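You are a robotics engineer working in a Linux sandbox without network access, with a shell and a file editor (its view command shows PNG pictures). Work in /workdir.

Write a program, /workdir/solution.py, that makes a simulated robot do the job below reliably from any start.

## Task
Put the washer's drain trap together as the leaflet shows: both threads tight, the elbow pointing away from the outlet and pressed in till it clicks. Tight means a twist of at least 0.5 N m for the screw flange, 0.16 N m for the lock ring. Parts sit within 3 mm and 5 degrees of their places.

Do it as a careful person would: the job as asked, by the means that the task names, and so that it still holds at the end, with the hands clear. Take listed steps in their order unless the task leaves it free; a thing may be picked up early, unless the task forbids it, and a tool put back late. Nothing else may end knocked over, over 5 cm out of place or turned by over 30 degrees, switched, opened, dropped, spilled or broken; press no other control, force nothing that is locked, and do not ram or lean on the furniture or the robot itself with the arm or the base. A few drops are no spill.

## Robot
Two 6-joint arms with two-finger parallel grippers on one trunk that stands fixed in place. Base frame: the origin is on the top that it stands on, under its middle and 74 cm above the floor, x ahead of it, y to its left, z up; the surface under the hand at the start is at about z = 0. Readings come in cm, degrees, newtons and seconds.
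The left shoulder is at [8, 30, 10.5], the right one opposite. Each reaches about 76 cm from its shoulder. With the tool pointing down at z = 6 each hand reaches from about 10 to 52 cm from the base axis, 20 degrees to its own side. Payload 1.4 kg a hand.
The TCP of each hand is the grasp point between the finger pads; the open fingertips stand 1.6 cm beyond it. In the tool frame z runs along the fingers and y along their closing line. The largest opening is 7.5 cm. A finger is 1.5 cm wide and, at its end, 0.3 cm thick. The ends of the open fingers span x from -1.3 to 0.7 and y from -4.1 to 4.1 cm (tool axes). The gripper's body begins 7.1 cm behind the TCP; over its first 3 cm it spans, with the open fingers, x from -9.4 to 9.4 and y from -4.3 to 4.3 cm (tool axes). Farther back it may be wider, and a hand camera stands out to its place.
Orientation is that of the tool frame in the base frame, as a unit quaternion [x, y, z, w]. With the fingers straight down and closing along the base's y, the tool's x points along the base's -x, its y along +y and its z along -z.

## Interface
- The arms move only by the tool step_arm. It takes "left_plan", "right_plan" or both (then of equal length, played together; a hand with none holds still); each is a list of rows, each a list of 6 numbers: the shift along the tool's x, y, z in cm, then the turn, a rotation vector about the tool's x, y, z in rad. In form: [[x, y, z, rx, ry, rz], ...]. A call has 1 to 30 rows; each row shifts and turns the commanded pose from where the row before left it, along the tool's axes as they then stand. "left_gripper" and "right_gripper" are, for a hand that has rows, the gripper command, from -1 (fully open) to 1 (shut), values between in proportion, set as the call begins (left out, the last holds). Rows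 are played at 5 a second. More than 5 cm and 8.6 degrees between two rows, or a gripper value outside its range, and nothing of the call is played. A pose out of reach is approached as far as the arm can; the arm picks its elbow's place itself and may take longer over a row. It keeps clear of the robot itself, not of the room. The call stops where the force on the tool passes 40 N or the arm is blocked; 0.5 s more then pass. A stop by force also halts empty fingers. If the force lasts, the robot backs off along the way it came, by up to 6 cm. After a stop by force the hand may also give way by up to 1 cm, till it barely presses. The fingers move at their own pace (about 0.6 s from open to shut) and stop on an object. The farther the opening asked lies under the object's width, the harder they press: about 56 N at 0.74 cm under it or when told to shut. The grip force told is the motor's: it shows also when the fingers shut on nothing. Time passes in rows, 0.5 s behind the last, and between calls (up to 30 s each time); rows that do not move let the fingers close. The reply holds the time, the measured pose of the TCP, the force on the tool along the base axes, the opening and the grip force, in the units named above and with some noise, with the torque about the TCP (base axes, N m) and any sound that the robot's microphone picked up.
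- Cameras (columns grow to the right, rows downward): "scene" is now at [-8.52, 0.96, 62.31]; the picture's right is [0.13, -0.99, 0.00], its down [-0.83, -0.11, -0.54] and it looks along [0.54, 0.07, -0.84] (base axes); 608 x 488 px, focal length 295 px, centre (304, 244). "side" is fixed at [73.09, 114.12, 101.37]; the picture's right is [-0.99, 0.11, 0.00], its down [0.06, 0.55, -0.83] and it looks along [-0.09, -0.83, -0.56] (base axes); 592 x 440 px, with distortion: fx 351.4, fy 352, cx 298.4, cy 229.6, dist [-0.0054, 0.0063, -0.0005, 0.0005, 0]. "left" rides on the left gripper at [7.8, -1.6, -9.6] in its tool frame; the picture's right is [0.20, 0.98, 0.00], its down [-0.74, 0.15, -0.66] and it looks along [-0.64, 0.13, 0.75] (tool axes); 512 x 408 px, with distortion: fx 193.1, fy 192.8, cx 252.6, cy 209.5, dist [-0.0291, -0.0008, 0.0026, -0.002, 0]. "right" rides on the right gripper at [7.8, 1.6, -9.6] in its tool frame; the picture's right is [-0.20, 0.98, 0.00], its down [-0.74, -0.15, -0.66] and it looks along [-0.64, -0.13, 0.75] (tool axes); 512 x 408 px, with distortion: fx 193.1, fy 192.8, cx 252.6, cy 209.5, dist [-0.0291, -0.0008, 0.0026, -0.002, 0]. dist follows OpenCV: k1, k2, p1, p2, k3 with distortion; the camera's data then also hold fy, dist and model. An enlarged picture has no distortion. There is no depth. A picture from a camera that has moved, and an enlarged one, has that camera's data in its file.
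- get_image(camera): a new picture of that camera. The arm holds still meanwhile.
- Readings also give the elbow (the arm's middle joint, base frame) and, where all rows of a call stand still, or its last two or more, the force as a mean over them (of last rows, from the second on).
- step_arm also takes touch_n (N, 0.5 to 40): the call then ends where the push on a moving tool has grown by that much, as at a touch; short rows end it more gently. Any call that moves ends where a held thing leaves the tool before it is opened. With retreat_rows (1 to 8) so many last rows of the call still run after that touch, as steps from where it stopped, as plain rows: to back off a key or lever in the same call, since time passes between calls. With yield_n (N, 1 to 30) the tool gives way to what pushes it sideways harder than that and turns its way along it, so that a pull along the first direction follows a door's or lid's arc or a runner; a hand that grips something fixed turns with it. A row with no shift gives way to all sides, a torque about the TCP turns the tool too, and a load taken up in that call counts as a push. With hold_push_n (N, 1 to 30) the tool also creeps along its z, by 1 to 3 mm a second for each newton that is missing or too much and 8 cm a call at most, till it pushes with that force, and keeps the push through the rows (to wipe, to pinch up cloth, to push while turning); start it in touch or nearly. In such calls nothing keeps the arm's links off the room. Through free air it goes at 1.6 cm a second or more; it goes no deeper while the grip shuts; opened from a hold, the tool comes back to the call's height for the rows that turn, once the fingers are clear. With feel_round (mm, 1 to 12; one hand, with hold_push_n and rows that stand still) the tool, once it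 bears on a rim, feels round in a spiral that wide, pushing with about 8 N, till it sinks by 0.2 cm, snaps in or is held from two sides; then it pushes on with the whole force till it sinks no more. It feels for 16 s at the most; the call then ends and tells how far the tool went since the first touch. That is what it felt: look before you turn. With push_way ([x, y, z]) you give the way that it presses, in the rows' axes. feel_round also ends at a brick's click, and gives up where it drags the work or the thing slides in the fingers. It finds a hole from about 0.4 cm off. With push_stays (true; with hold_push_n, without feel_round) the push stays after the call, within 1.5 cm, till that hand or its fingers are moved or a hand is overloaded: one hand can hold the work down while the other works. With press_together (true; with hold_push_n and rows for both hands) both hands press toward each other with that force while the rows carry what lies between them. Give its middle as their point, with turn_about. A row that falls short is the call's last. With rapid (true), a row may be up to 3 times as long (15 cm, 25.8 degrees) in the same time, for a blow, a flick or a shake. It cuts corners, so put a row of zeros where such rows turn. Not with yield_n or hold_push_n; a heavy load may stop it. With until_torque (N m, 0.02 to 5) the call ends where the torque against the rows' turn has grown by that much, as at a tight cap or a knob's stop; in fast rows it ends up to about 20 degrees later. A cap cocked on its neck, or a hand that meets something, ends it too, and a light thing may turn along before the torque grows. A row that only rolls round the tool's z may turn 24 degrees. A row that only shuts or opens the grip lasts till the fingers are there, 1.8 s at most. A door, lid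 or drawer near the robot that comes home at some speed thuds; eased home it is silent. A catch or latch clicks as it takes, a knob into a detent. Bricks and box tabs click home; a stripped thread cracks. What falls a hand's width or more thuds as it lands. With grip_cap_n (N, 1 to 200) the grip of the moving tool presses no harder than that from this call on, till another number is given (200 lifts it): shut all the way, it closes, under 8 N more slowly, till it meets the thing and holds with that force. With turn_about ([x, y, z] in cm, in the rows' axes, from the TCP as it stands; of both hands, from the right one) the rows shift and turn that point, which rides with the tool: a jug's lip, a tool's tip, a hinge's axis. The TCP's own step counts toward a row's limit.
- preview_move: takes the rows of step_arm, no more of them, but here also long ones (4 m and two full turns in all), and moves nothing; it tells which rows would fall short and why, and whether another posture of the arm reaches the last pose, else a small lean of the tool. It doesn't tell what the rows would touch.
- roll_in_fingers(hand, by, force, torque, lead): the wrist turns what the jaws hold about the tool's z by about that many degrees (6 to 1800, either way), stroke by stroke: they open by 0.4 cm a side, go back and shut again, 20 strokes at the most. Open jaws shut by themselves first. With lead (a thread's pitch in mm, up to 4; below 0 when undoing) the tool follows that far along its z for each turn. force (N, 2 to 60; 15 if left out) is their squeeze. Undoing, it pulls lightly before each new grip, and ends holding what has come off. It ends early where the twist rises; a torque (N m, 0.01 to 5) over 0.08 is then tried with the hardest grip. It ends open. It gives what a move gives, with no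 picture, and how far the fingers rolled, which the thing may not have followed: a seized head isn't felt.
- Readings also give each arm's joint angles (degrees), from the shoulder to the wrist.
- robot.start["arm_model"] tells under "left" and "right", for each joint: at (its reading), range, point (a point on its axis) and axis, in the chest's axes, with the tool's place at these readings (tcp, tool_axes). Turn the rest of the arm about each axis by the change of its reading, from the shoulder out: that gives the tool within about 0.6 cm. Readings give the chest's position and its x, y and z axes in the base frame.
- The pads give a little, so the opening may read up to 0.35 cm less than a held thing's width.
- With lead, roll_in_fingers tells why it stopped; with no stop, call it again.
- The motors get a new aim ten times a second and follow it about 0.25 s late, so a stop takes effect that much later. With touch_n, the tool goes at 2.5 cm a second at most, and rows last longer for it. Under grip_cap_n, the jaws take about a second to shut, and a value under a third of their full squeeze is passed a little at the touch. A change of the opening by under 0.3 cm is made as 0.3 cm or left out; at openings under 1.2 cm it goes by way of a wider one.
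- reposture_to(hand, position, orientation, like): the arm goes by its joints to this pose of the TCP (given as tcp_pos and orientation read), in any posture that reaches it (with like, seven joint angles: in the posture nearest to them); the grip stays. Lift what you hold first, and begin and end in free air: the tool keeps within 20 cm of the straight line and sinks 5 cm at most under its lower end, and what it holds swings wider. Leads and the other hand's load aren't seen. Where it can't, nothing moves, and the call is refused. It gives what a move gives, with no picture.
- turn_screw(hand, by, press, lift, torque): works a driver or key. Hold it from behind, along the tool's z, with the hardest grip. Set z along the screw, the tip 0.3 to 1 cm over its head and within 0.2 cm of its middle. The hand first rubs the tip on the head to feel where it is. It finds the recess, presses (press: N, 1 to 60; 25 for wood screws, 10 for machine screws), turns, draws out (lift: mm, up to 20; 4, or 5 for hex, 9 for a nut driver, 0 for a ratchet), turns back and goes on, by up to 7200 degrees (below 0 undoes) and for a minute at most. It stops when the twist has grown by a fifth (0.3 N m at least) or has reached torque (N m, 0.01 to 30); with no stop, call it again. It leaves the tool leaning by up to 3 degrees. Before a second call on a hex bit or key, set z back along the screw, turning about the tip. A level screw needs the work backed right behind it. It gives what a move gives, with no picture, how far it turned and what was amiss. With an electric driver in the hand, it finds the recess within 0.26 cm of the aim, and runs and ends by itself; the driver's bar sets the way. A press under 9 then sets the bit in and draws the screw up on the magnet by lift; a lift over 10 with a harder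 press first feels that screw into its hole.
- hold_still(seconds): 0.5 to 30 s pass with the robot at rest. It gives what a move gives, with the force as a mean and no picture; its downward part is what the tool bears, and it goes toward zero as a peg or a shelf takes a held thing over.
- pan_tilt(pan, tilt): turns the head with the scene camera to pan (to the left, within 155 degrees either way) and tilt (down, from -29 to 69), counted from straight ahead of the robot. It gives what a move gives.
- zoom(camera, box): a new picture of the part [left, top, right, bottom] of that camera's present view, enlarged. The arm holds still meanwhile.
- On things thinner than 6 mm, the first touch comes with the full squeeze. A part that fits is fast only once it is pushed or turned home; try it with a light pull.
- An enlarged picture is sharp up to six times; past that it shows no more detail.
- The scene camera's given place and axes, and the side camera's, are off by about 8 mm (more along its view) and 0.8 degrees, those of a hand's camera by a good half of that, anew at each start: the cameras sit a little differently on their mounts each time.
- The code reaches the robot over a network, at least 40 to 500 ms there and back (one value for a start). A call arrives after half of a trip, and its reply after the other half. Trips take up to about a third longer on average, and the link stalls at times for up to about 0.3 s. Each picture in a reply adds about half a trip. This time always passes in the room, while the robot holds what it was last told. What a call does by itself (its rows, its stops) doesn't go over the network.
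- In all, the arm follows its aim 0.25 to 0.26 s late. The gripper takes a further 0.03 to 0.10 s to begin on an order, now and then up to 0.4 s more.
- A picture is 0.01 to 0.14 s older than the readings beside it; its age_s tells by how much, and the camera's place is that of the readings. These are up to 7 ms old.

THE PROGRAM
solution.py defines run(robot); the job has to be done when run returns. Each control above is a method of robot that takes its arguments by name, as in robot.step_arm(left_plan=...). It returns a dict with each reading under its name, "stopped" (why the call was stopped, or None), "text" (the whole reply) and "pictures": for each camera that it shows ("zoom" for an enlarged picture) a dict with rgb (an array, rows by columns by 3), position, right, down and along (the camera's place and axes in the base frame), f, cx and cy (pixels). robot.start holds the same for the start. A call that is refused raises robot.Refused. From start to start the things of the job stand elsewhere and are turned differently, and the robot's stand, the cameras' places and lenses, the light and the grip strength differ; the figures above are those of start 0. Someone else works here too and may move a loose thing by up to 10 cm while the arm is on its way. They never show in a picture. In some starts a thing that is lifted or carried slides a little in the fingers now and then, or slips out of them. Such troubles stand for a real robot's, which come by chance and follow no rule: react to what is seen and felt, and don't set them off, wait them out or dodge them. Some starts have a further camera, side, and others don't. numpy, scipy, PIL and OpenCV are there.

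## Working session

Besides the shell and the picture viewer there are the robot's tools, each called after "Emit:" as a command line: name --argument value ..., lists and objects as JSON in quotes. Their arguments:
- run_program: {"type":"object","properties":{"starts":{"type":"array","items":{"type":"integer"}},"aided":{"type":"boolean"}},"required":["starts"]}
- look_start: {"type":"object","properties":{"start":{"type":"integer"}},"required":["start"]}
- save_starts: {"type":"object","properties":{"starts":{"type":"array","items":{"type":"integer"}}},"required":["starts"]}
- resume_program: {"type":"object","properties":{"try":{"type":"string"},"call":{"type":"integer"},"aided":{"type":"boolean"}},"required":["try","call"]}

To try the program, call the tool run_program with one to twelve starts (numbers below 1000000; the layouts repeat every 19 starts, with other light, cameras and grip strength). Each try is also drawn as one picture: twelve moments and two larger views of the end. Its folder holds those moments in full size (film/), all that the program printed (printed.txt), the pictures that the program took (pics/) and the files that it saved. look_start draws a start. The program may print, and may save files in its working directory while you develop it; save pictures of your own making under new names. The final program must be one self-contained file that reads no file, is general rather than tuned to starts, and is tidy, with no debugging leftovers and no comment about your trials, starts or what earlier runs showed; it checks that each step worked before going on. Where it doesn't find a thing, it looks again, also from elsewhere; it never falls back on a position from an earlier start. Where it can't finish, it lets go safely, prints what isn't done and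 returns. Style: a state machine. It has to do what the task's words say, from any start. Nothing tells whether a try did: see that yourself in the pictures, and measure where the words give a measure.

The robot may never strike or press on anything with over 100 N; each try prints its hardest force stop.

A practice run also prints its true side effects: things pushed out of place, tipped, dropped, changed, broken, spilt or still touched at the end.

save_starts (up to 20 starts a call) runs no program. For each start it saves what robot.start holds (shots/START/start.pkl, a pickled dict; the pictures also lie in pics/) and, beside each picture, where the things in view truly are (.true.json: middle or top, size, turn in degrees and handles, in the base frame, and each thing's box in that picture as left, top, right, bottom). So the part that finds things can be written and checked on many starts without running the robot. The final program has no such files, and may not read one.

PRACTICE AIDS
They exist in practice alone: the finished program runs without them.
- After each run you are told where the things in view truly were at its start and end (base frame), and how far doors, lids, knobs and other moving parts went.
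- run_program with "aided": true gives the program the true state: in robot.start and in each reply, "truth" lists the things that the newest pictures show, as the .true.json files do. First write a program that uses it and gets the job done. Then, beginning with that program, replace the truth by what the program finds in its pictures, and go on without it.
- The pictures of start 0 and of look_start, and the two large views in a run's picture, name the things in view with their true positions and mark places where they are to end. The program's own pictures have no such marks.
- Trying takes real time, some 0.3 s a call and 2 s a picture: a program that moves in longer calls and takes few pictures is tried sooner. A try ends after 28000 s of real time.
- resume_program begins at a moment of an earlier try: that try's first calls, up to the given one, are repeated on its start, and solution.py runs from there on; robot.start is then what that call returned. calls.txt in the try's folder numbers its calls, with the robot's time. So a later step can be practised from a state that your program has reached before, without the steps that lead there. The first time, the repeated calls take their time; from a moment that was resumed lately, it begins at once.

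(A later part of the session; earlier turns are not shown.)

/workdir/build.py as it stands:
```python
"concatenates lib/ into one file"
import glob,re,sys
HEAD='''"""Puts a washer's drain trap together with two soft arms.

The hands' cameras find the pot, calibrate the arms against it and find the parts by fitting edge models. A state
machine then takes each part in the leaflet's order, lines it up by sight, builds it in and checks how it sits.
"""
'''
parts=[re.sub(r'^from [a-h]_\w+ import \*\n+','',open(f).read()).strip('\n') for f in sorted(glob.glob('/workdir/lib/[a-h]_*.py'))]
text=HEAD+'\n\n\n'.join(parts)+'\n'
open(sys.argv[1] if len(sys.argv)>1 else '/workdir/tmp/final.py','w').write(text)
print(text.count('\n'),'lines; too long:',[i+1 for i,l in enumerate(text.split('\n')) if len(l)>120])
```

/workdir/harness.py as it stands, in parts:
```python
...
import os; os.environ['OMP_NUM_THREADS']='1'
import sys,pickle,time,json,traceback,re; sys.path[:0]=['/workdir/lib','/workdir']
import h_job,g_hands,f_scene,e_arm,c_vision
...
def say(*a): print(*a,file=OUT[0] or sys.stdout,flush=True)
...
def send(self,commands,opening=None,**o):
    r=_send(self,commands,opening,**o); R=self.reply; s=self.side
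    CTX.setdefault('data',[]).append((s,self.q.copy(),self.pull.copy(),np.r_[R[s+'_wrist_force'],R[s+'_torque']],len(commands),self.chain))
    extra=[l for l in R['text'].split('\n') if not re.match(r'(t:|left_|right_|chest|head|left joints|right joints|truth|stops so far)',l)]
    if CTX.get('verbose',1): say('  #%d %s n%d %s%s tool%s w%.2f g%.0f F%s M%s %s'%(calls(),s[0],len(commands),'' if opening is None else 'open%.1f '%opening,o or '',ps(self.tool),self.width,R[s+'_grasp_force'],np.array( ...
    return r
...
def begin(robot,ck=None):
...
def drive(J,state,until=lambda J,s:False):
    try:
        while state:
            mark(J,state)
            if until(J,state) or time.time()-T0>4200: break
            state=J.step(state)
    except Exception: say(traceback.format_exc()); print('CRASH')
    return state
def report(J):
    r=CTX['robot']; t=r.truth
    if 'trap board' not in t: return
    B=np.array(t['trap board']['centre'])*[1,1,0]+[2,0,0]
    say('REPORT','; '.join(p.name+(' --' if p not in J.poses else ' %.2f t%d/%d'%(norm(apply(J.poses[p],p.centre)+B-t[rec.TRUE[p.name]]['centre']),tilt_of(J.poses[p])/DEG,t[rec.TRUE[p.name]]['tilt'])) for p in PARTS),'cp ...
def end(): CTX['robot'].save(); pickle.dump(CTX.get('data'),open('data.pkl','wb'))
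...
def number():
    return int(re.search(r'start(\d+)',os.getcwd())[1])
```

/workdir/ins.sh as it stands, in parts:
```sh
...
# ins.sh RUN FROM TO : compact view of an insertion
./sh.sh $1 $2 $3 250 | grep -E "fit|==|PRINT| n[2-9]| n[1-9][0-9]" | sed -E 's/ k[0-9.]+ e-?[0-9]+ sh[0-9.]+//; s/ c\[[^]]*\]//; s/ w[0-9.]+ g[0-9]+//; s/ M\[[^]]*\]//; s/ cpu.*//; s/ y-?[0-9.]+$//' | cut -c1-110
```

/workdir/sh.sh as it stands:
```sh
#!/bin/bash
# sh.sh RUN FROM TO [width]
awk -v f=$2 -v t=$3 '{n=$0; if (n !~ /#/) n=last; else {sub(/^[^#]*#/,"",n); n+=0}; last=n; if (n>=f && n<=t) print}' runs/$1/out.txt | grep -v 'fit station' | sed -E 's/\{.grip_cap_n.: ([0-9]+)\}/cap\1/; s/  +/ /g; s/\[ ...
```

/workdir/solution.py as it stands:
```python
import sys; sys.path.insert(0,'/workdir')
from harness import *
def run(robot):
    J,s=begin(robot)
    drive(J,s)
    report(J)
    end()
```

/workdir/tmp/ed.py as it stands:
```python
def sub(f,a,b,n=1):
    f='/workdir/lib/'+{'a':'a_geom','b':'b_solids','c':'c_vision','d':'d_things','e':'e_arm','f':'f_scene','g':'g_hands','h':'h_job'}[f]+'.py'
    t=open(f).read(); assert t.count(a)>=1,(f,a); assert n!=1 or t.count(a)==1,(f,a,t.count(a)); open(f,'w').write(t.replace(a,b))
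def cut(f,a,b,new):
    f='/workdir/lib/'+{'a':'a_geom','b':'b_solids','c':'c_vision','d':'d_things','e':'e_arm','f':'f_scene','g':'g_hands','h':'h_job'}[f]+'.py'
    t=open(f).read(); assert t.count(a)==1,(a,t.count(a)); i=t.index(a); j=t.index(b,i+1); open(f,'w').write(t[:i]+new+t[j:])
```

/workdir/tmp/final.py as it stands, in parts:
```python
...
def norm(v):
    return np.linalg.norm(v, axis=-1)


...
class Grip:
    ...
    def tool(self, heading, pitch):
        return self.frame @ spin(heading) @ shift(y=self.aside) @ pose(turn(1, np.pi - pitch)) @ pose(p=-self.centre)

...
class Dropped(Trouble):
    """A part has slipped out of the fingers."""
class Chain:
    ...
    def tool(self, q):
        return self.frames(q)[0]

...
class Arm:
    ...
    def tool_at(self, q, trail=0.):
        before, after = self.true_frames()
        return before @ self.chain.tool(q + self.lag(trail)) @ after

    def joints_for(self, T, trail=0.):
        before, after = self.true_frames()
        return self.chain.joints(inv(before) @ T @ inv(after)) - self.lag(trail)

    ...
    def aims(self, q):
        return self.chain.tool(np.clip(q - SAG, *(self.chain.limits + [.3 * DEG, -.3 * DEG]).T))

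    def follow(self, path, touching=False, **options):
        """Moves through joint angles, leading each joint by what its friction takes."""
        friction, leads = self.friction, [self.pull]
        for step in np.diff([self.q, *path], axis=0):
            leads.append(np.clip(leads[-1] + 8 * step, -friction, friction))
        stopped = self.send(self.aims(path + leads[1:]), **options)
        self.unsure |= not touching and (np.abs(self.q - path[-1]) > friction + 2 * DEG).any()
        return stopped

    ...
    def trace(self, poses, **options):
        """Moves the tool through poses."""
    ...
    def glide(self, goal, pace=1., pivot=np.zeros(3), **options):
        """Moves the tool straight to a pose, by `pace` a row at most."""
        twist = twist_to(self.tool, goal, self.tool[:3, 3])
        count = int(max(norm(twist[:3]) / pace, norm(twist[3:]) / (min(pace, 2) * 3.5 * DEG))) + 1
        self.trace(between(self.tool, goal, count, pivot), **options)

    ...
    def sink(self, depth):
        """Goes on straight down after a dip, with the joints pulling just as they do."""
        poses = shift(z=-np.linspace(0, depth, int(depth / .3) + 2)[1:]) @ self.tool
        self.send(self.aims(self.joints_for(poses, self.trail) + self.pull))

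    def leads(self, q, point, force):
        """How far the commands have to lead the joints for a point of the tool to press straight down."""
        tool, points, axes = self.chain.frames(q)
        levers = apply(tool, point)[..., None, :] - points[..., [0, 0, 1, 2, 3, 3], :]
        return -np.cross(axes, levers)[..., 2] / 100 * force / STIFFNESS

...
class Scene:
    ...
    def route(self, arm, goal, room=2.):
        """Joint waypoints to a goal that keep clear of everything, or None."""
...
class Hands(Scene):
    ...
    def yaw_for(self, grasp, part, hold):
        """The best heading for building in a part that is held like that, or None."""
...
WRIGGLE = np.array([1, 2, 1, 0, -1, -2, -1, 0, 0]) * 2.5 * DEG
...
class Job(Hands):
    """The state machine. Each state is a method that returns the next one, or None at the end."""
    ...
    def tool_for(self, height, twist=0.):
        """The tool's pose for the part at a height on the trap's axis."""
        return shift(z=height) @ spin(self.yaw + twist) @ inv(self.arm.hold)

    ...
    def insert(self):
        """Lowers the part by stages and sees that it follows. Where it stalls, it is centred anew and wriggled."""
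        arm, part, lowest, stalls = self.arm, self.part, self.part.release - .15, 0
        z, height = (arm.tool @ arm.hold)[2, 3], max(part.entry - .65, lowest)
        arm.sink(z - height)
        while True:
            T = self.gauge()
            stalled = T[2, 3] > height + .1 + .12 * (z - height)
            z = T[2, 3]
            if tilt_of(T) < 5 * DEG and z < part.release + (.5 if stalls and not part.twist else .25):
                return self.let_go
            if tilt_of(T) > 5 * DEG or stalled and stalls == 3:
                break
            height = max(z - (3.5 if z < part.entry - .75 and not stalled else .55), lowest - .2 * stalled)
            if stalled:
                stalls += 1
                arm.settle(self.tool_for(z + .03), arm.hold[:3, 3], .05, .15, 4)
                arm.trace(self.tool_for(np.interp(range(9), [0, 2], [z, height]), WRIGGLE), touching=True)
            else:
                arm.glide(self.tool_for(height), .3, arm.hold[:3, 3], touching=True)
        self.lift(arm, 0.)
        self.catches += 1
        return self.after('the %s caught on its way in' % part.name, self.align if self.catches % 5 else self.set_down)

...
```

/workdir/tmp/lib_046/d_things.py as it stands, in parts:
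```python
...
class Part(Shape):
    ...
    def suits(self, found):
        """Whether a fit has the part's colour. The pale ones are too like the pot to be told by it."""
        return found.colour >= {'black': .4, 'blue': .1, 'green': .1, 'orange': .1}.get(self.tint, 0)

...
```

```bash
cd /workdir/tmp && python - <<'E'
from ed import *
sub('d',"{'black': .4, 'blue': .1, 'green': .1, 'orange': .1}","{'black': .4, 'blue': .05, 'green': .05, 'orange': .05}")
sub('e','''    def follow(self, path, touching=False, **options):
        """Moves through joint angles, leading each joint by what its friction takes."""''','''    def follow(self, path, touching=False, bias=0., **options):
        """Moves through joint angles, leading each joint by what its friction takes, and by a bias."""''')
sub('e','stopped = self.send(self.aims(path + leads[1:]), **options)','stopped = self.send(self.aims(path + leads[1:] + bias), **options)')
sub('h','''                arm.trace(self.tool_for(np.interp(range(9), [0, 2], [z, height]), WRIGGLE), touching=True)
''','''                arm.trace(self.tool_for(np.interp(range(9), [0, 2], [z, height]), WRIGGLE), **pressing)
''')
sub('h','''arm.glide(self.tool_for(height), .3, arm.hold[:3, 3], touching=True)''','''arm.glide(self.tool_for(height), .3, arm.hold[:3, 3], **pressing)''')
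sub('h','''        arm.sink(z - height)
''','''        pressing = dict(touching=True, bias=arm.bias)
        arm.sink(z - height)
''')
E
cd /workdir && cat > fulldrop.py <<'E'
import sys; sys.path.insert(0,'/workdir')
from harness import *
import harness
def run(robot):
    J,s=begin(robot); rng=np.random.default_rng(number()); seen=set(); plain=Job.carry
    def carry(J):
        arm,part=J.arm,J.part
        if part.name in seen: return plain(J)
        yaw=J.yaw_for(J.grasp,part,arm.hold)
        if yaw is None: return plain(J)
        seen.add(part.name)
        if rng.random()>.5: return plain(J)
        J.yaw=yaw; way=J.route(arm,arm.joints_for(J.tool_for(part.entry+2)))
        if way is None: return plain(J)
        w=min(arm.width+1.3,7.5); f=rng.uniform(0,.95)
        path=np.concatenate([np.linspace(a,b,int(norm(arm.tool_at(a)[:3,3]-arm.tool_at(b)[:3,3])/1.5+np.abs(a-b).max()/.12)+2)[1:] for a,b in zip([arm.q,*way],way)])
        n=int(f*len(path))
        if n: arm.follow(path[:n])
        say('DROP',part.name,'f%.2f'%f,(arm.tool@arm.hold)[:3,3])
        arm.follow(path[n:n+3],opening=w)
        raise Dropped('test drop')
    Job.carry=carry
    drive(J,s)
    report(J)
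    end()
E
sed -i 's/time.time()-T0>4200/time.time()-T0>5400/' harness.py; cp fulldrop.py solution.py; rm -rf tmp/lib_047; cp -r lib tmp/lib_047; python build.py tmp/final.py && python -c "import sys; sys.path.insert(0,'tmp'); import final"
```

```text
2214 lines; too long: []
```

Emit:
run_program --starts '[86,87,88,89,90,91,92,93,94,95,97,98]' --aided true

```text
start 86: the program ran to its end; ended at 1929 s after 1145 calls; force stops 0; side effects: none; picture: runs/047_start86/film.png
truly, at the start (base frame, cm): water seal cup middle [40.3, -18.4, 3.7], turned -52.0 degrees; flange gasket middle [40.0, 18.0, 2.4], turned -90.0 degrees; odour pipe middle [38.7, -27.5, 5.6], turned -152.0 degrees; lint basket middle [14.6, -1.5, 2.7], turned -119.0 degrees; rubber bush middle [24.1, 10.9, 2.0], turned -23.0 degrees; screw flange middle [25.0, -25.3, 3.3], turned 171.0 degrees; lock ring middle [25.8, 24.0, 2.6], turned 81.0 degrees; hose elbow middle [15.9, -11.9, 1.7], turned -113.0 degrees; trap pot middle [36.5, -2.4, 5.5], turned -90.0 degrees; trap board middle [34.5, -3.0, 1.5], turned -90.0 degrees; yellow t-shirt middle [35.0, -58.1, 0.2], its own corners (two of the hem, then the upper outer ends) [[51.7, -35.0, 0.2], [18.4, -35.0, 0.2], [9.8, -69.6, 0.3], [60.2, -69.6, 0.3]], the middle of its top edge [35.0, -78.4, 0.2], 100% lying open; trap leaflet middle [62.2, 3.6, 13.3], turned -90.0 degrees; clothes tray middle [65.6, 7.2, -16.7], turned -90.0 degrees
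truly, at the end (base frame, cm): water seal cup middle [36.7, -3.0, 6.3], turned -42.0 degrees; flange gasket middle [36.6, -3.0, 10.0], turned -147.0 degrees; odour pipe middle [36.6, -3.0, 10.0], turned -111.0 degrees; lint basket middle [36.6, -3.1, 13.7], turned -149.0 degrees; rubber bush middle [24.2, 10.8, 2.0], turned -27.0 degrees; screw flange middle [36.5, -3.0, 11.5], turned -157.0 degrees; lock ring middle [25.5, -15.8, 2.6], turned -59.0 degrees; hose elbow middle [16.1, -12.3, 1.7], turned -117.0 degrees; yellow t-shirt middle [35.0, -58.1, 0.2], its own corners (two of the hem, then the upper outer ends) [[51.7, -35.0, 0.2], [18.4, -35.0, 0.2], [9.8, -69.6, 0.3], [60.2, -69.6, 0.3]], the middle of its top edge [35.0, -78.4, 0.2], 100% lying open
Setback: test drop.
Setback: test drop.
Setback: test drop.
Setback: the lock ring sits badly in the fingers.
Setback: the lock ring sits badly in the fingers.
Setback: the lock ring sits badly in the fingers.
Setback: the lock ring sits badly in the fingers.
Setback: the lock ring sits badly in the fingers.
Setback: the lock ring sits badly in the fingers.
Setback: the lock ring sits badly in the fingers.
Setback: the lock ring sits badly in the fingers.
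Setback: the lock ring sits badly in the fingers.
Setback: the lock ring sits badly in the fingers.
Setback: the lock ring sits badly in the fingers.
Setback: no room for the fingers at the lock ring.
Setback: the lock ring sits badly in the fingers.
Setback: the lock ring sits badly in the fingers.
Setback: the lock ring sits badly in the fingers.
Setback: the lock ring sits badly in the fingers.
Not done: not built in: lock ring, bush, elbow.

start 87: the program ran to its end; ended at 1330 s after 866 calls; force stops 0; side effects: none; picture: runs/047_start87/film.png
truly, at the start (base frame, cm): water seal cup middle [42.5, -17.5, 3.7], turned -90.0 degrees; flange gasket middle [40.0, 18.0, 2.4], turned -90.0 degrees; odour pipe middle [42.9, -27.4, 5.6], turned -82.0 degrees; lint basket middle [12.7, -3.0, 2.7], turned 107.0 degrees; rubber bush middle [24.5, 1.0, 2.0], turned -90.0 degrees; screw flange middle [29.7, -24.8, 3.3], turned -166.0 degrees; lock ring middle [24.9, 19.2, 2.6], turned -19.0 degrees; hose elbow middle [17.6, -12.1, 1.9], turned 175.0 degrees; trap pot middle [36.5, -2.4, 5.5], turned -90.0 degrees; trap board middle [34.5, -3.0, 1.5], turned -90.0 degrees; yellow t-shirt middle [35.0, -58.1, 0.2], its own corners (two of the hem, then the upper outer ends) [[51.7, -35.0, 0.2], [18.4, -35.0, 0.2], [9.8, -69.6, 0.3], [60.2, -69.6, 0.3]], the middle of its top edge [35.0, -78.4, 0.2], 100% lying open; trap leaflet middle [64.2, -8.7, 13.3], turned -99.0 degrees
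truly, at the end (base frame, cm): water seal cup middle [36.4, -2.8, 6.3], turned -69.0 degrees; flange gasket middle [36.5, -2.8, 10.0], turned -56.0 degrees; odour pipe middle [36.4, -2.9, 10.0], turned 21.0 degrees; lint basket middle [36.3, -2.9, 13.7], turned 68.0 degrees; rubber bush middle [36.4, -2.9, 16.1], turned -119.0 degrees; screw flange middle [36.4, -2.9, 11.5], turned 157.0 degrees; lock ring middle [36.4, -2.9, 14.7], turned -93.0 degrees; hose elbow middle [36.4, -5.0, 18.2], turned -91.0 degrees; yellow t-shirt middle [35.0, -58.1, 0.2], its own corners (two of the hem, then the upper outer ends) [[51.7, -35.0, 0.2], [18.4, -35.0, 0.2], [9.8, -69.6, 0.3], [60.2, -69.6, 0.3]], the middle of its top edge [35.0, -78.4, 0.2], 100% lying open; trap pot middle [36.4, -2.3, 5.5], turned -90.0 degrees; trap board middle [34.5, -3.0, 1.5], turned -90.0 degrees
Setback: test drop.
Setback: test drop.
Setback: the basket caught on its way in.
Setback: test drop.
Setback: no way to take the elbow.
The drain trap is put together.

start 88: the program ran to its end; ended at 1456 s after 887 calls; force stops 0; side effects: none; picture: runs/047_start88/film.png
truly, at the start (base frame, cm): water seal cup middle [36.0, -21.2, 3.7], turned -75.0 degrees; flange gasket middle [35.0, 18.0, 2.4], turned -90.0 degrees; odour pipe middle [42.8, -30.2, 5.6], turned -32.0 degrees; lint basket middle [16.7, -0.1, 3.6], turned 34.0 degrees; rubber bush middle [7.8, 8.6, 1.1], turned -151.0 degrees; screw flange middle [23.5, -25.8, 3.3], turned -90.0 degrees; lock ring middle [15.0, 24.3, 2.4], turned -90.0 degrees; hose elbow middle [18.5, -13.1, 2.6], turned 141.0 degrees; trap pot middle [31.5, -2.4, 5.5], turned -90.0 degrees; trap board middle [29.5,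 -3.0, 1.5], turned -90.0 degrees; yellow t-shirt middle [30.0, -58.1, 0.2], its own corners (two of the hem, then the upper outer ends) [[46.7, -35.0, 0.2], [13.4, -35.0, 0.2], [4.8, -69.6, 0.3], [55.2, -69.6, 0.3]], the middle of its top edge [30.0, -78.4, 0.2], 100% lying open; trap leaflet middle [58.7, 0.7, 13.3], turned -85.0 degrees; clip-on peg middle [22.0, 36.0, -29.5], turned -180.0 degrees
truly, at the end (base frame, cm): water seal cup middle [31.7, -3.0, 6.3], turned -153.0 degrees; flange gasket middle [31.6, -2.9, 10.0], turned -30.0 degrees; odour pipe middle [31.6, -3.0, 10.0], turned 14.0 degrees; lint basket middle [31.7, -3.1, 13.7], turned -61.0 degrees; rubber bush middle [31.6, -3.0, 16.1], turned -149.0 degrees; screw flange middle [31.5, -3.0, 11.5], turned -69.0 degrees; lock ring middle [31.5, -3.0, 14.7], turned 132.0 degrees; hose elbow middle [31.6, -5.1, 18.2], turned -90.0 degrees; yellow t-shirt middle [30.0, -58.1, 0.2], its own corners (two of the hem, then the upper outer ends) [[46.7, -35.0, 0.2], [13.4, -35.0, 0.2], [4.8, -69.6, 0.3], [55.2, -69.6, 0.3]], the middle of its top edge [30.0, -78.4, 0.2], 100% lying open; trap pot middle [31.6, -2.4, 5.5], turned -91.0 degrees; trap board middle [29.5, -3.0, 1.5], turned -90.0 degrees
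truly, parts that move: clip-on peg jaw turns from 0 (shut) to 30 (open) degrees: -0 at the start, -0 to -0 on the way, -0 at the end
Setback: test drop.
Setback: the cup sits badly in the fingers.
Setback: the flange is not where it was.
Setback: test drop.
Setback: test drop.
Setback: test drop.
Setback: the elbow sits badly in the fingers.
The drain trap is put together.

start 89: the program ran to its end; ended at 1382 s after 906 calls; force stops 0; side effects: none; picture: runs/047_start89/film.png
truly, at the start (base frame, cm): water seal cup middle [44.6, -26.9, 3.7], turned 116.0 degrees; flange gasket middle [40.0, 8.0, 2.4], turned -90.0 degrees; odour pipe middle [39.9, -35.0, 5.6], turned -156.0 degrees; lint basket middle [16.4, -0.5, 2.7], turned 43.0 degrees; rubber bush middle [22.7, -10.8, 2.0], turned 151.0 degrees; screw flange middle [19.8, -33.5, 3.1], turned -92.0 degrees; lock ring middle [29.4, 13.4, 2.6], turned 163.0 degrees; hose elbow middle [15.8, -19.9, 1.7], turned -99.0 degrees; trap pot middle [36.5, -12.4, 5.5], turned -90.0 degrees; trap board middle [34.5, -13.0, 1.5], turned -90.0 degrees; trap leaflet middle [60.5, -9.5, 13.3], turned -88.0 degrees; yellow t-shirt middle [35.0, -68.1, 0.2], its own corners (two of the hem, then the upper outer ends) [[51.7, -45.0, 0.2], [18.4, -45.0, 0.2], [9.8, -79.6, 0.3], [60.2, -79.6, 0.3]], the middle of its top edge [35.0, -88.4, 0.2], 100% lying open
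truly, at the end (base frame, cm): water seal cup middle [36.5, -12.8, 6.3], turned 112.0 degrees; flange gasket middle [36.4, -12.9, 10.0], turned -79.0 degrees; odour pipe middle [36.6, -12.9, 10.0], turned -127.0 degrees; lint basket middle [36.7, -12.9, 13.7], turned 6.0 degrees; rubber bush middle [36.4, -12.9, 16.1], turned 134.0 degrees; screw flange middle [36.5, -12.9, 11.5], turned -133.0 degrees; lock ring middle [36.5, -12.9, 14.7], turned 92.0 degrees; hose elbow middle [36.4, -15.0, 18.2], turned -91.0 degrees; trap pot middle [36.5, -12.3, 5.5], turned -90.0 degrees; trap board middle [34.5, -12.9, 1.5], turned -90.0 degrees; yellow t-shirt middle [35.0, -68.1, 0.2], its own corners (two of the hem, then the upper outer ends) [[51.7, -45.0, 0.2], [18.4, -45.0, 0.2], [9.8, -79.6, 0.3], [60.2, -79.6, 0.3]], the middle of its top edge [35.0, -88.4, 0.2], 100% lying open
Setback: the right hand lost what it held.
Setback: the fingers did not get round the gasket.
Setback: test drop.
Setback: the pipe sits badly in the fingers.
Setback: the elbow sits badly in the fingers.
Setback: test drop.
The drain trap is put together.

start 90: the program ran to its end; ended at 846 s after 484 calls; force stops 0; side effects: none; picture: runs/047_start90/film.png
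truly, at the start (base frame, cm): water seal cup middle [39.6, -7.2, 3.7], turned 122.0 degrees; flange gasket middle [35.0, 28.0, 2.4], turned -90.0 degrees; odour pipe middle [42.5, -20.3, 5.6], turned -90.0 degrees; lint basket middle [7.3, 15.1, 2.7], turned -136.0 degrees; rubber bush middle [9.7, 7.7, 1.1], turned -69.0 degrees; screw flange middle [23.5, -15.8, 3.3], turned -90.0 degrees; lock ring middle [22.8, 34.5, 2.6], turned -24.0 degrees; hose elbow middle [19.5, -0.2, 3.9], turned -90.0 degrees; yellow t-shirt middle [30.0, -48.1, 0.2], its own corners (two of the hem, then the upper outer ends) [[46.7, -25.0, 0.2], [13.4, -25.0, 0.2], [4.8, -59.6, 0.3], [55.2, -59.6, 0.3]], the middle of its top edge [30.0, -68.4, 0.2], 100% lying open; trap pot middle [31.5, 7.6, 5.5], turned -90.0 degrees; trap leaflet middle [60.1, 13.9, 13.3], turned -96.0 degrees; trap board middle [29.5, 7.0, 1.5], turned -90.0 degrees; clothes tray middle [60.6, 17.2, -16.7], turned -90.0 degrees
truly, at the end (base frame, cm): water seal cup middle [31.5, 6.9, 6.3], turned -80.0 degrees; flange gasket middle [31.5, 7.0, 10.0], turned -29.0 degrees; odour pipe middle [42.5, -20.3, 5.6], turned -90.0 degrees; lint basket middle [7.3, 15.1, 2.7], turned -136.0 degrees; rubber bush middle [9.7, 7.7, 1.1], turned -69.0 degrees; screw flange middle [32.8, -12.2, 3.3], turned 94.0 degrees; lock ring middle [22.8, 34.5, 2.6], turned -24.0 degrees; hose elbow middle [19.5, -0.3, 3.9], turned -90.0 degrees; yellow t-shirt middle [30.0, -48.1, 0.2], its own corners (two of the hem, then the upper outer ends) [[46.7, -25.0, 0.2], [13.4, -25.0, 0.2], [4.8, -59.6, 0.3], [55.2, -59.6, 0.3]], the middle of its top edge [30.0, -68.4, 0.2], 100% lying open; trap pot middle [31.5, 7.6, 5.5],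 turned -90.0 degrees; trap board middle [29.5, 7.0, 1.5], turned -90.0 degrees
Setback: test drop.
Setback: the cup sits badly in the fingers.
Setback: the cup is not where it was.
Setback: test drop.
Setback: no way to take the flange.
Setback: no way to take the flange.
Setback: no way to take the flange.
Setback: no way to take the flange.
Setback: no way to take the flange.
Setback: no way to take the flange.
Setback: no way to take the flange.
Setback: no way to take the flange.
Setback: no way to take the flange.
Setback: no way to take the flange.
Setback: no way to take the flange.
Setback: no way to take the flange.
Setback: no way to take the flange.
Setback: no way to take the flange.
Setback: no way to take the flange.
Setback: no way to take the flange.
Not done: not built in: flange, pipe, basket, lock ring, bush, elbow.

start 91: the program ran to its end; ended at 1237 s after 563 calls; force stops 0; side effects: none; picture: runs/047_start91/film.png
truly, at the start (base frame, cm): water seal cup middle [42.5, -17.5, 3.7], turned -90.0 degrees; flange gasket middle [40.0, 18.0, 2.4], turned -90.0 degrees; odour pipe middle [47.0, -25.8, 5.6], turned 113.0 degrees; lint basket middle [12.1, 12.1, 2.7], turned 163.0 degrees; rubber bush middle [13.3, -1.6, 1.1], turned 34.0 degrees; screw flange middle [32.2, -21.5, 3.3], turned 177.0 degrees; lock ring middle [22.1, 17.6, 2.6], turned 155.0 degrees; hose elbow middle [19.5, -17.8, 2.3], turned -115.0 degrees; trap pot middle [36.5, -2.4, 5.5], turned -90.0 degrees; trap board middle [34.5, -3.0, 1.5], turned -90.0 degrees; yellow t-shirt middle [35.0, -58.1, 0.2], its own corners (two of the hem, then the upper outer ends) [[51.7, -35.0, 0.2], [18.4, -35.0, 0.2], [9.8, -69.6, 0.3], [60.2, -69.6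, 0.3]], the middle of its top edge [35.0, -78.4, 0.2], 100% lying open; trap leaflet middle [65.6, -1.2, 13.3], turned -96.0 degrees; folded green t-shirt middle [65.9, 7.5, -14.4], turned 1.0 degrees; folded blue t-shirt middle [65.6, 7.3, -16.5], turned -1.0 degrees; clothes tray middle [65.6, 7.2, -16.7], turned -90.0 degrees
truly, at the end (base frame, cm): water seal cup middle [36.5, -3.1, 6.3], turned -152.0 degrees; flange gasket middle [40.0, 18.0, 2.4], turned -90.0 degrees; odour pipe middle [47.0, -25.8, 5.6], turned 113.0 degrees; lint basket middle [12.1, 12.1, 2.7], turned 163.0 degrees; rubber bush middle [13.3, -1.6, 1.1], turned 34.0 degrees; screw flange middle [32.2, -21.5, 3.3], turned 176.0 degrees; lock ring middle [22.1, 17.6, 2.6], turned 155.0 degrees; hose elbow middle [19.5, -17.8, 2.3], turned -115.0 degrees; yellow t-shirt middle [35.0, -58.1, 0.2], its own corners (two of the hem, then the upper outer ends) [[51.7, -35.0, 0.2], [18.4, -35.0, 0.2], [9.8, -69.6, 0.3], [60.2, -69.6, 0.3]], the middle of its top edge [35.0, -78.4, 0.2], 100% lying open
Setback: test drop.
Setback: the cup is not seen on the trap.
Setback: the cup is not seen on the trap.
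Setback: the cup was not found.
Setback: the cup was not found.
Setback: the cup is not in its place.
Setback: no way to take the cup.
Setback: the cup is not in its place.
Setback: no way to take the cup.
Not done: not built in: cup, gasket, flange, pipe, basket, lock ring, bush, elbow.

start 92: the program ran to its end; ended at 1348 s after 864 calls; force stops 0; side effects: none; picture: runs/047_start92/film.png
truly, at the start (base frame, cm): water seal cup middle [40.0, -18.9, 3.7], turned 117.0 degrees; flange gasket middle [40.0, 18.0, 2.4], turned -90.0 degrees; odour pipe middle [37.6, -28.5, 5.6], turned -10.0 degrees; lint basket middle [17.6, 6.2, 2.7], turned 80.0 degrees; rubber bush middle [16.9, -1.7, 1.1], turned 70.0 degrees; screw flange middle [22.6, -25.9, 3.3], turned 47.0 degrees; lock ring middle [22.6, 16.9, 2.6], turned -89.0 degrees; hose elbow middle [17.3, -12.2, 1.7], turned -70.0 degrees; trap pot middle [36.5, -2.4, 5.5], turned -90.0 degrees; trap board middle [34.5, -3.0, 1.5], turned -90.0 degrees; yellow t-shirt middle [35.0, -58.1, 0.2], its own corners (two of the hem, then the upper outer ends) [[51.7, -35.0, 0.2], [18.4, -35.0, 0.2], [9.8, -69.6, 0.3], [60.2, -69.6, 0.3]], the middle of its top edge [35.0, -78.4, 0.2], 100% lying open; trap leaflet middle [63.6, 1.7, 13.3], turned -86.0 degrees
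truly, at the end (base frame, cm): water seal cup middle [36.5, -2.9, 6.3], turned 137.0 degrees; flange gasket middle [36.6, -3.0, 10.0], turned -121.0 degrees; odour pipe middle [36.5, -3.1, 10.0], turned 29.0 degrees; lint basket middle [36.6, -3.1, 13.7], turned -16.0 degrees; rubber bush middle [36.5, -3.0, 16.1], turned 76.0 degrees; screw flange middle [36.5, -3.0, 11.5], turned 14.0 degrees; lock ring middle [36.5, -3.0, 14.7], turned -163.0 degrees; hose elbow middle [36.5, -5.1, 18.2], turned -90.0 degrees; yellow t-shirt middle [35.0, -58.1, 0.2], its own corners (two of the hem, then the upper outer ends) [[51.7, -35.0, 0.2], [18.4, -35.0, 0.2], [9.8, -69.6, 0.3], [60.2, -69.6, 0.3]], the middle of its top edge [35.0, -78.4, 0.2], 100% lying open; trap pot middle [36.5, -2.4, 5.5], turned -91.0 degrees; trap board middle [34.5, -3.0, 1.5], turned -90.0 degrees
Setback: test drop.
Setback: test drop.
Setback: test drop.
Setback: the basket sits badly in the fingers.
Setback: test drop.
Setback: the bush is not in the fingers.
Setback: the bush sits badly in the fingers.
Setback: test drop.
The drain trap is put together.

start 93: the program ran to its end; ended at 1773 s after 1039 calls; force stops 0; side effects: none; picture: runs/047_start93/film.png
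truly, at the start (base frame, cm): water seal cup middle [37.1, -30.6, 3.7], turned -72.0 degrees; flange gasket middle [40.0, 18.0, 2.4], turned -90.0 degrees; odour pipe middle [33.9, -19.7, 5.6], turned 139.0 degrees; lint basket middle [11.1, -2.1, 2.7], turned -83.0 degrees; rubber bush middle [12.4, 6.5, 1.1], turned 48.0 degrees; screw flange middle [21.3, -25.8, 3.3], turned 145.0 degrees; lock ring middle [21.9, 18.0, 2.6], turned -118.0 degrees; hose elbow middle [20.8, -11.1, 2.5], turned -20.0 degrees; trap pot middle [36.5, -2.4, 5.5], turned -90.0 degrees; trap board middle [34.5, -3.0, 1.5], turned -90.0 degrees; trap leaflet middle [61.5, -8.5, 13.3], turned -87.0 degrees; yellow t-shirt middle [35.0, -58.1, 0.2], its own corners (two of the hem, then the upper outer ends) [[51.7, -35.0, 0.2], [18.4, -35.0, 0.2], [9.8, -69.6, 0.3], [60.2, -69.6, 0.3]], the middle of its top edge [35.0, -78.4, 0.2], 100% lying open
truly, at the end (base frame, cm): water seal cup middle [36.5, -2.9, 6.3], turned -34.0 degrees; flange gasket middle [36.5, -3.0, 10.0], turned -67.0 degrees; odour pipe middle [36.6, -3.0, 10.0], turned -171.0 degrees; lint basket middle [36.7, -2.9, 13.7], turned -47.0 degrees; rubber bush middle [36.5, -3.0, 16.1], turned -27.0 degrees; screw flange middle [36.5, -3.0, 11.5], turned -136.0 degrees; lock ring middle [36.5, -3.0, 14.7], turned -17.0 degrees; hose elbow middle [36.5, -5.1, 18.2], turned -90.0 degrees; yellow t-shirt middle [35.0, -58.1, 0.2], its own corners (two of the hem, then the upper outer ends) [[51.7, -35.0, 0.2], [18.4, -35.0, 0.2], [9.8, -69.6, 0.3], [60.2, -69.6, 0.3]], the middle of its top edge [35.0, -78.4, 0.2], 100% lying open; trap pot middle [36.5, -2.4, 5.5], turned -91.0 degrees
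Setback: test drop.
Setback: no free way for the right arm.
Setback: no free way for the right arm.
Setback: no free way for the right arm.
Setback: the pipe is not where it was.
Setback: the pipe caught on its way in.
Setback: test drop.
Setback: test drop.
Setback: the lock ring is not where it was.
Setback: no room for the fingers at the lock ring.
Setback: the lock ring sits badly in the fingers.
Setback: the lock ring is not seen on the trap.
Setback: the lock ring is not in its place.
Setback: test drop.
The drain trap is put together.

start 94: the program ran to its end; ended at 1676 s after 1057 calls; force stops 0; side effects: none; picture: runs/047_start94/film.png
truly, at the start (base frame, cm): water seal cup middle [35.3, -24.4, 3.7], turned 124.0 degrees; flange gasket middle [40.0, 13.0, 2.4], turned -90.0 degrees; odour pipe middle [46.3, -26.6, 5.6], turned -74.0 degrees; lint basket middle [23.6, 7.4, 3.6], turned 25.0 degrees; rubber bush middle [13.0, 4.7, 1.1], turned 139.0 degrees; screw flange middle [23.1, -28.8, 3.3], turned 178.0 degrees; lock ring middle [25.3, 15.3, 2.6], turned -179.0 degrees; hose elbow middle [17.3, -12.3, 1.7], turned 82.0 degrees; trap pot middle [36.5, -7.4, 5.5], turned -90.0 degrees; trap board middle [34.5, -8.0, 1.5], turned -90.0 degrees; trap leaflet middle [63.1, -12.8, 13.3], turned -92.0 degrees; yellow t-shirt middle [35.0, -63.1, 0.2], its own corners (two of the hem, then the upper outer ends) [[51.7, -40.0, 0.2], [18.4, -40.0, 0.2], [9.8, -74.6, 0.3], [60.2, -74.6, 0.3]], the middle of its top edge [35.0, -83.4, 0.2], 100% lying open
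truly, at the end (base frame, cm): water seal cup middle [36.9, -8.5, 6.3], turned 162.0 degrees; flange gasket middle [36.8, -8.5, 10.0], turned -82.0 degrees; odour pipe middle [36.9, -8.5, 10.0], turned 138.0 degrees; rubber bush middle [36.9, -8.5, 16.1], turned -4.0 degrees; screw flange middle [36.9, -8.5, 11.5], turned -154.0 degrees; lock ring middle [36.9, -8.5, 14.7], turned 21.0 degrees; hose elbow middle [37.0, -10.6, 18.2], turned -87.0 degrees; yellow t-shirt middle [35.0, -63.1, 0.2], its own corners (two of the hem, then the upper outer ends) [[51.7, -40.0, 0.2], [18.4, -40.0, 0.2], [9.8, -74.6, 0.3], [60.2, -74.6, 0.3]], the middle of its top edge [35.0, -83.4, 0.2], 100% lying open; trap pot middle [36.9, -7.9, 5.5], turned -90.0 degrees; trap board middle [34.8, -8.4, 1.5], turned -90.0 degrees
Setback: test drop.
Setback: the cup is not in the fingers.
Setback: the cup sits badly in the fingers.
Setback: the cup is not in the fingers.
Setback: the cup sits badly in the fingers.
Setback: the cup sits badly in the fingers.
Setback: the left arm cannot reach.
Setback: the gasket could not be lined up.
Setback: test drop.
Setback: test drop.
Setback: the pipe sits badly in the fingers.
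Setback: test drop.
Setback: test drop.
Setback: no way to take the elbow.
The drain trap is put together.

start 95: the program ran to its end; ended at 2060 s after 1181 calls; force stops 0; side effects: none; picture: runs/047_start95/film.png
truly, at the start (base frame, cm): water seal cup middle [44.9, -10.6, 3.7], turned 0.0 degrees; flange gasket middle [40.0, 28.0, 2.4], turned -90.0 degrees; odour pipe middle [40.5, -20.3, 5.6], turned -37.0 degrees; lint basket middle [25.0, 19.5, 3.6], turned -90.0 degrees; rubber bush middle [13.9, 19.7, 1.1], turned -38.0 degrees; screw flange middle [28.5, -15.8, 3.3], turned -90.0 degrees; lock ring middle [21.9, 32.3, 2.6], turned -96.0 degrees; hose elbow middle [16.3, 5.0, 1.7], turned 36.0 degrees; yellow t-shirt middle [35.0, -48.1, 0.2], its own corners (two of the hem, then the upper outer ends) [[51.7, -25.0, 0.2], [18.4, -25.0, 0.2], [9.8, -59.6, 0.3], [60.2, -59.6, 0.3]], the middle of its top edge [35.0, -68.4, 0.2], 100% lying open; trap pot middle [36.5, 7.6, 5.5], turned -90.0 degrees; trap board middle [34.5, 7.0, 1.5], turned -90.0 degrees; trap leaflet middle [62.7, 10.8, 13.3], turned -94.0 degrees
truly, at the end (base frame, cm): water seal cup middle [36.6, 7.0, 6.3], turned 19.0 degrees; flange gasket middle [36.6, 7.0, 10.0], turned 176.0 degrees; odour pipe middle [36.6, 7.0, 10.0], turned -25.0 degrees; lint basket middle [36.7, 7.0, 13.7], turned -124.0 degrees; rubber bush middle [36.5, 7.0, 16.1], turned 168.0 degrees; screw flange middle [36.5, 7.0, 11.5], turned -70.0 degrees; lock ring middle [36.5, 7.0, 14.7], turned 174.0 degrees; hose elbow middle [36.5, 4.9, 18.2], turned -90.0 degrees; yellow t-shirt middle [35.0, -48.1, 0.2], its own corners (two of the hem, then the upper outer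 ends) [[51.7, -25.0, 0.2], [18.4, -25.0, 0.2], [9.8, -59.6, 0.3], [60.2, -59.6, 0.3]], the middle of its top edge [35.0, -68.4, 0.2], 100% lying open; trap pot middle [36.5, 7.6, 5.5], turned -90.0 degrees; trap board middle [34.5, 7.0, 1.5], turned -90.0 degrees
Setback: the gasket is not seen on the trap.
Setback: the gasket is not where it was.
Setback: the gasket was not found.
Setback: test drop.
Setback: test drop.
Setback: test drop.
Setback: the basket is not in its place.
Setback: test drop.
Setback: the left hand lost what it held.
Setback: the fingers did not get round the bush.
Setback: the bush sits badly in the fingers.
Setback: the bush sits badly in the fingers.
Setback: test drop.
Setback: the fingers did not get round the elbow.
The drain trap is put together.

start 97: the program ran to its end; ended at 1236 s after 693 calls; force stops 0; side effects: none; picture: runs/047_start97/film.png
truly, at the start (base frame, cm): water seal cup middle [39.3, -16.1, 3.7], turned 78.0 degrees; flange gasket middle [40.0, 18.0, 2.4], turned -90.0 degrees; odour pipe middle [43.0, -27.5, 5.6], turned -89.0 degrees; lint basket middle [22.8, 9.2, 3.6], turned -26.0 degrees; rubber bush middle [17.8, -3.0, 1.1], turned -125.0 degrees; screw flange middle [28.5, -25.8, 3.3], turned -90.0 degrees; lock ring middle [26.5, 25.1, 2.6], turned 139.0 degrees; hose elbow middle [15.6, -13.4, 1.7], turned -74.0 degrees; trap pot middle [36.5, -2.4, 5.5], turned -90.0 degrees; trap board middle [34.5, -3.0, 1.5], turned -90.0 degrees; yellow t-shirt middle [35.0, -58.1, 0.2], its own corners (two of the hem, then the upper outer ends) [[51.7, -35.0, 0.2], [18.4, -35.0, 0.2], [9.8, -69.6, 0.3], [60.2, -69.6, 0.3]], the middle of its top edge [35.0, -78.4, 0.2],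 100% lying open; trap leaflet middle [63.5, 2.4, 13.3], turned -95.0 degrees; folded green t-shirt middle [65.9, 7.5, -14.4], turned 1.0 degrees; folded blue t-shirt middle [65.6, 7.3, -16.5], turned -1.0 degrees; clothes tray middle [65.6, 7.2, -16.7], turned -90.0 degrees
truly, at the end (base frame, cm): water seal cup middle [36.5, -2.9, 6.3], turned 98.0 degrees; flange gasket middle [36.5, -3.1, 10.0], turned -150.0 degrees; odour pipe middle [11.7, -27.9, 2.1], turned 171.0 degrees; lint basket middle [22.8, 9.2, 3.6], turned -26.0 degrees; rubber bush middle [17.8, -3.0, 1.1], turned -125.0 degrees; screw flange middle [36.5, -3.0, 11.5], turned -54.0 degrees; lock ring middle [26.5, 25.1, 2.6], turned 139.0 degrees; hose elbow middle [15.6, -13.4, 1.7], turned -74.0 degrees; yellow t-shirt middle [35.0, -58.1, 0.2], its own corners (two of the hem, then the upper outer ends) [[51.7, -35.0, 0.2], [18.4, -35.0, 0.2], [9.8, -69.6, 0.3], [60.2, -69.6, 0.3]], the middle of its top edge [35.0, -78.4, 0.2], 100% lying open
Setback: test drop.
Setback: test drop.
Setback: no way to take the pipe.
Setback: no way to take the pipe.
Setback: no way to take the pipe.
Setback: no way to take the pipe.
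Setback: no way to take the pipe.
Setback: no way to take the pipe.
Setback: no way to take the pipe.
Setback: no way to take the pipe.
Setback: no way to take the pipe.
Setback: no way to take the pipe.
Setback: no way to take the pipe.
Setback: no way to take the pipe.
Setback: no way to take the pipe.
Setback: no way to take the pipe.
Setback: no way to take the pipe.
Setback: no way to take the pipe.
Not done: not built in: pipe, basket, lock ring, bush, elbow.

start 98: the program ran to its end; ended at 1441 s after 925 calls; force stops 0; side effects: none; picture: runs/047_start98/film.png
truly, at the start (base frame, cm): water seal cup middle [44.7, -8.7, 3.7], turned 51.0 degrees; flange gasket middle [40.0, 28.0, 2.4], turned -90.0 degrees; odour pipe middle [32.4, -8.1, 5.6], turned 96.0 degrees; lint basket middle [15.8, 18.5, 1.8], turned -94.0 degrees; rubber bush middle [18.2, 8.7, 1.1], turned 106.0 degrees; screw flange middle [20.0, -15.7, 3.2], turned 116.0 degrees; lock ring middle [19.7, 34.7, 2.3], turned 161.0 degrees; hose elbow middle [15.2, -0.5, 1.7], turned 28.0 degrees; yellow t-shirt middle [35.0, -48.1, 0.2], its own corners (two of the hem, then the upper outer ends) [[51.7, -25.0, 0.2], [18.4, -25.0, 0.2], [9.8, -59.6, 0.3], [60.2, -59.6, 0.3]], the middle of its top edge [35.0, -68.4, 0.2], 100% lying open; trap pot middle [36.5, 7.6, 5.5], turned -90.0 degrees; trap board middle [34.5, 7.0, 1.5], turned -90.0 degrees; trap leaflet middle [61.7, 14.8, 13.3], turned -90.0 degrees; clothes tray middle [65.6, 17.2, -16.7], turned -90.0 degrees
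truly, at the end (base frame, cm): flange gasket middle [36.5, 7.0, 10.0], turned -50.0 degrees; odour pipe middle [36.6, 7.1, 10.0], turned -156.0 degrees; lint basket middle [12.8, 24.7, 1.8], turned 56.0 degrees; rubber bush middle [18.2, 8.7, 1.1], turned 106.0 degrees; screw flange middle [36.5, 7.0, 11.5], turned 143.0 degrees; lock ring middle [19.7, 34.8, 2.3], turned 162.0 degrees; hose elbow middle [15.2, -0.5, 1.7], turned 28.0 degrees; yellow t-shirt middle [35.0, -48.1, 0.2], its own corners (two of the hem, then the upper outer ends) [[51.7, -25.0, 0.2], [18.4, -25.0, 0.2], [9.8, -59.6, 0.3], [60.2, -59.6, 0.3]], the middle of its top edge [35.0, -68.4, 0.2], 100% lying open; trap pot middle [36.6, 7.6, 5.5], turned -91.0 degrees; trap board middle [34.5, 7.0, 1.5], turned -90.0 degrees
Setback: the cup caught on its way in.
Setback: test drop.
Setback: test drop.
Setback: the fingers did not get round the pipe.
Setback: test drop.
Setback: no room for the fingers at the basket.
Setback: no way to take the basket.
Setback: no room for the fingers at the basket.
Setback: no way to take the basket.
Setback: no room for the fingers at the basket.
Setback: no room for the fingers at the basket.
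Setback: no room for the fingers at the basket.
Setback: no room for the fingers at the basket.
Setback: no room for the fingers at the basket.
Setback: no room for the fingers at the basket.
Setback: no room for the fingers at the basket.
Setback: no room for the fingers at the basket.
Setback: no room for the fingers at the basket.
Setback: no room for the fingers at the basket.
Setback: no room for the fingers at the basket.
Setback: no room for the fingers at the basket.
Not done: not built in: basket, lock ring, bush, elbow.
```

```bash
cd /workdir; grep -c "^DROP" runs/047_start*/out.txt | cut -d: -f2 | paste -sd+ | bc; n=$(grep -B1 -m1 "^DROP lock" runs/047_start86/out.txt | grep -oE '#[0-9]+' | head -1 | tr -d '#'); grep "^DROP" runs/047_start86/out.txt; ./sh.sh 047_start86 $n $((n+150)) 200 | grep -E "^==|fit lock ring v|open0.0|PRINT" | awk '/^== /{st=$4} !(/fit/ && st=="find_again" && / v1 /)' | sed -E 's/ k[0-9.]+ e-?[0-9]+ sh[0-9.]+//; s/ c\[[^]]*\]//; s/ F\[.*//; s/ cpu.*//; s/ y-?[0-9.]+$//' | cut -c1-120 | head -60
```

```text
DROP gasket f0.58 [ 2.83 10.81 12.46]
DROP flange f0.35 [ -6.08 -16.7    9.8 ]
DROP lock ring f0.38 [-1.85 15.88 17.36]
PRINT Setback: test drop.
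== #480 lockring recover
== #483 lockring find_again
 #489 fit lock ring v2 s0.38 (5.58 13.97 4.39 t177.6@-20 y141) TRUE [5.8 13.9 2.6] t180
== #489 lockring pick
 #493 fit lock ring v1 s0.42 (5.66 13.94 4.51 t179.6@-47 y85) TRUE [5.8 13.9 2.6] t180
 #493 fit lock ring v1 s0.43 (5.66 13.96 4.57 t179.8@91 y2) TRUE [5.8 13.9 2.6] t180
 #495 fit lock ring v1 s0.44 (5.60 13.85 4.47 t178.0@20 y-140) TRUE [5.8 13.9 2.6] t180
 #495 fit lock ring v1 s0.43 (5.59 13.84 4.46 t177.7@14 y-153) TRUE [5.8 13.9 2.6] t180
 #501 l n4 open0.0 cap25 tool(5.55 14.74 4.16 t135.6@-88 y-87) w5.85 g23
 #503 fit lock ring v1 s0.54 (5.70 13.77 7.85 t179.2@-9 y162) TRUE [5.8 13.8 6. ] t180
== #503 lockring carry
PRINT Setback: the lock ring sits badly in the fingers.
== #503 lockring set_down
== #509 lockring find_again
 #516 fit lock ring v2 s0.45 (-10.23 18.65 4.73 t171.9@-119 y-58) TRUE [-10.3 18.5 2.9] t171
== #516 lockring pick
 #520 fit lock ring v1 s0.23 (-10.36 18.89 4.70 t171.4@-104 y-27) TRUE [-10.3 18.5 2.9] t171
 #520 fit lock ring v1 s0.33 (-10.38 18.88 4.74 t174.6@-93 y-5) TRUE [-10.3 18.5 2.9] t171
 #522 fit lock ring v1 s0.29 (-10.44 18.98 4.72 t172.9@-71 y38) TRUE [-10.3 18.5 2.9] t171
 #522 fit lock ring v1 s0.30 (-10.27 18.86 4.50 t174.9@-124 y-64) TRUE [-10.3 18.5 2.9] t171
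 #536 l n4 open0.0 cap25 tool(-10.79 18.36 4.90 t137.3@43 y-145) w5.87 g22
 #538 fit lock ring v1 s0.27 (-9.99 18.74 7.90 t173.8@-56 y67) TRUE [-10. 18.3 6.3] t173
 #538 fit lock ring v1 s0.36 (-8.73 19.44 6.63 t124.8@-132 y-77) TRUE [-10. 18.3 6.3] t173
== #538 lockring carry
PRINT Setback: the lock ring sits badly in the fingers.
== #538 lockring set_down
== #545 lockring find_again
 #553 fit lock ring v2 s0.46 (-8.71 21.68 4.49 t179.1@123 y66) TRUE [-8.6 21.7 2.6] t180
== #553 lockring pick
 #557 fit lock ring v1 s0.47 (-8.76 21.72 4.51 t179.6@-29 y123) TRUE [-8.6 21.7 2.6] t180
 #557 fit lock ring v1 s0.46 (-8.77 21.72 4.50 t179.3@-37 y107) TRUE [-8.6 21.7 2.6] t180
 #559 fit lock ring v1 s0.48 (-8.77 21.68 4.43 t179.2@124 y67) TRUE [-8.6 21.7 2.6] t180
 #578 l n4 open0.0 cap25 tool(-9.00 22.50 3.92 t126.0@-60 y-61) w5.95 g21
 #580 fit lock ring v1 s0.63 (-8.23 21.63 7.83 t178.8@10 y-161) TRUE [-8.1 21.7 6. ] t179
== #580 lockring carry
PRINT Setback: the lock ring sits badly in the fingers.
== #580 lockring set_down
== #586 lockring find_again
 #593 fit lock ring v2 s0.54 (-9.89 18.66 5.20 t147.5@-120 y144) TRUE [-10.2 17.8 3.6] t148
== #593 lockring pick
 #598 fit lock ring v1 s0.66 (-9.53 18.86 5.31 t147.1@-120 y143) TRUE [-10.2 17.8 3.6] t148
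 #600 fit lock ring v1 s0.46 (-9.63 18.85 5.37 t148.0@-120 y144) TRUE [-10.2 17.8 3.6] t148
 #600 fit lock ring v1 s0.47 (-9.73 18.74 5.43 t148.0@-120 y149) TRUE [-10.2 17.8 3.6] t148
 #607 r n4 open0.0 cap25 tool(-10.31 17.66 5.09 t127.5@55 y52) w5.93 g20
 #609 fit lock ring v1 s0.54 (-9.61 18.60 8.25 t147.1@-121 y142) TRUE [-10.3 17.5 6.6] t147
== #609 lockring carry
PRINT Setback: the lock ring sits badly in the fingers.
== #609 lockring set_down
== #616 lockring find_again
 #623 fit lock ring v2 s0.38 (-22.75 -2.63 3.40 t179.5@-144 y-108) TRUE [-22.8 -2.7 1.7] t180
== #623 lockring pick
 #627 fit lock ring v1 s0.36 (-22.73 -2.54 3.48 t179.5@154 y128) TRUE [-22.8 -2.7 1.7] t180
 #627 fit lock ring v1 s0.36 (-22.72 -2.56 3.51 t179.5@179 y179) TRUE [-22.8 -2.7 1.7] t180
 #629 fit lock ring v1 s0.56 (-22.86 -2.40 3.49 t177.6@-95 y-10) TRUE [-22.8 -2.7 1.7] t180bash: bc: command not found
```

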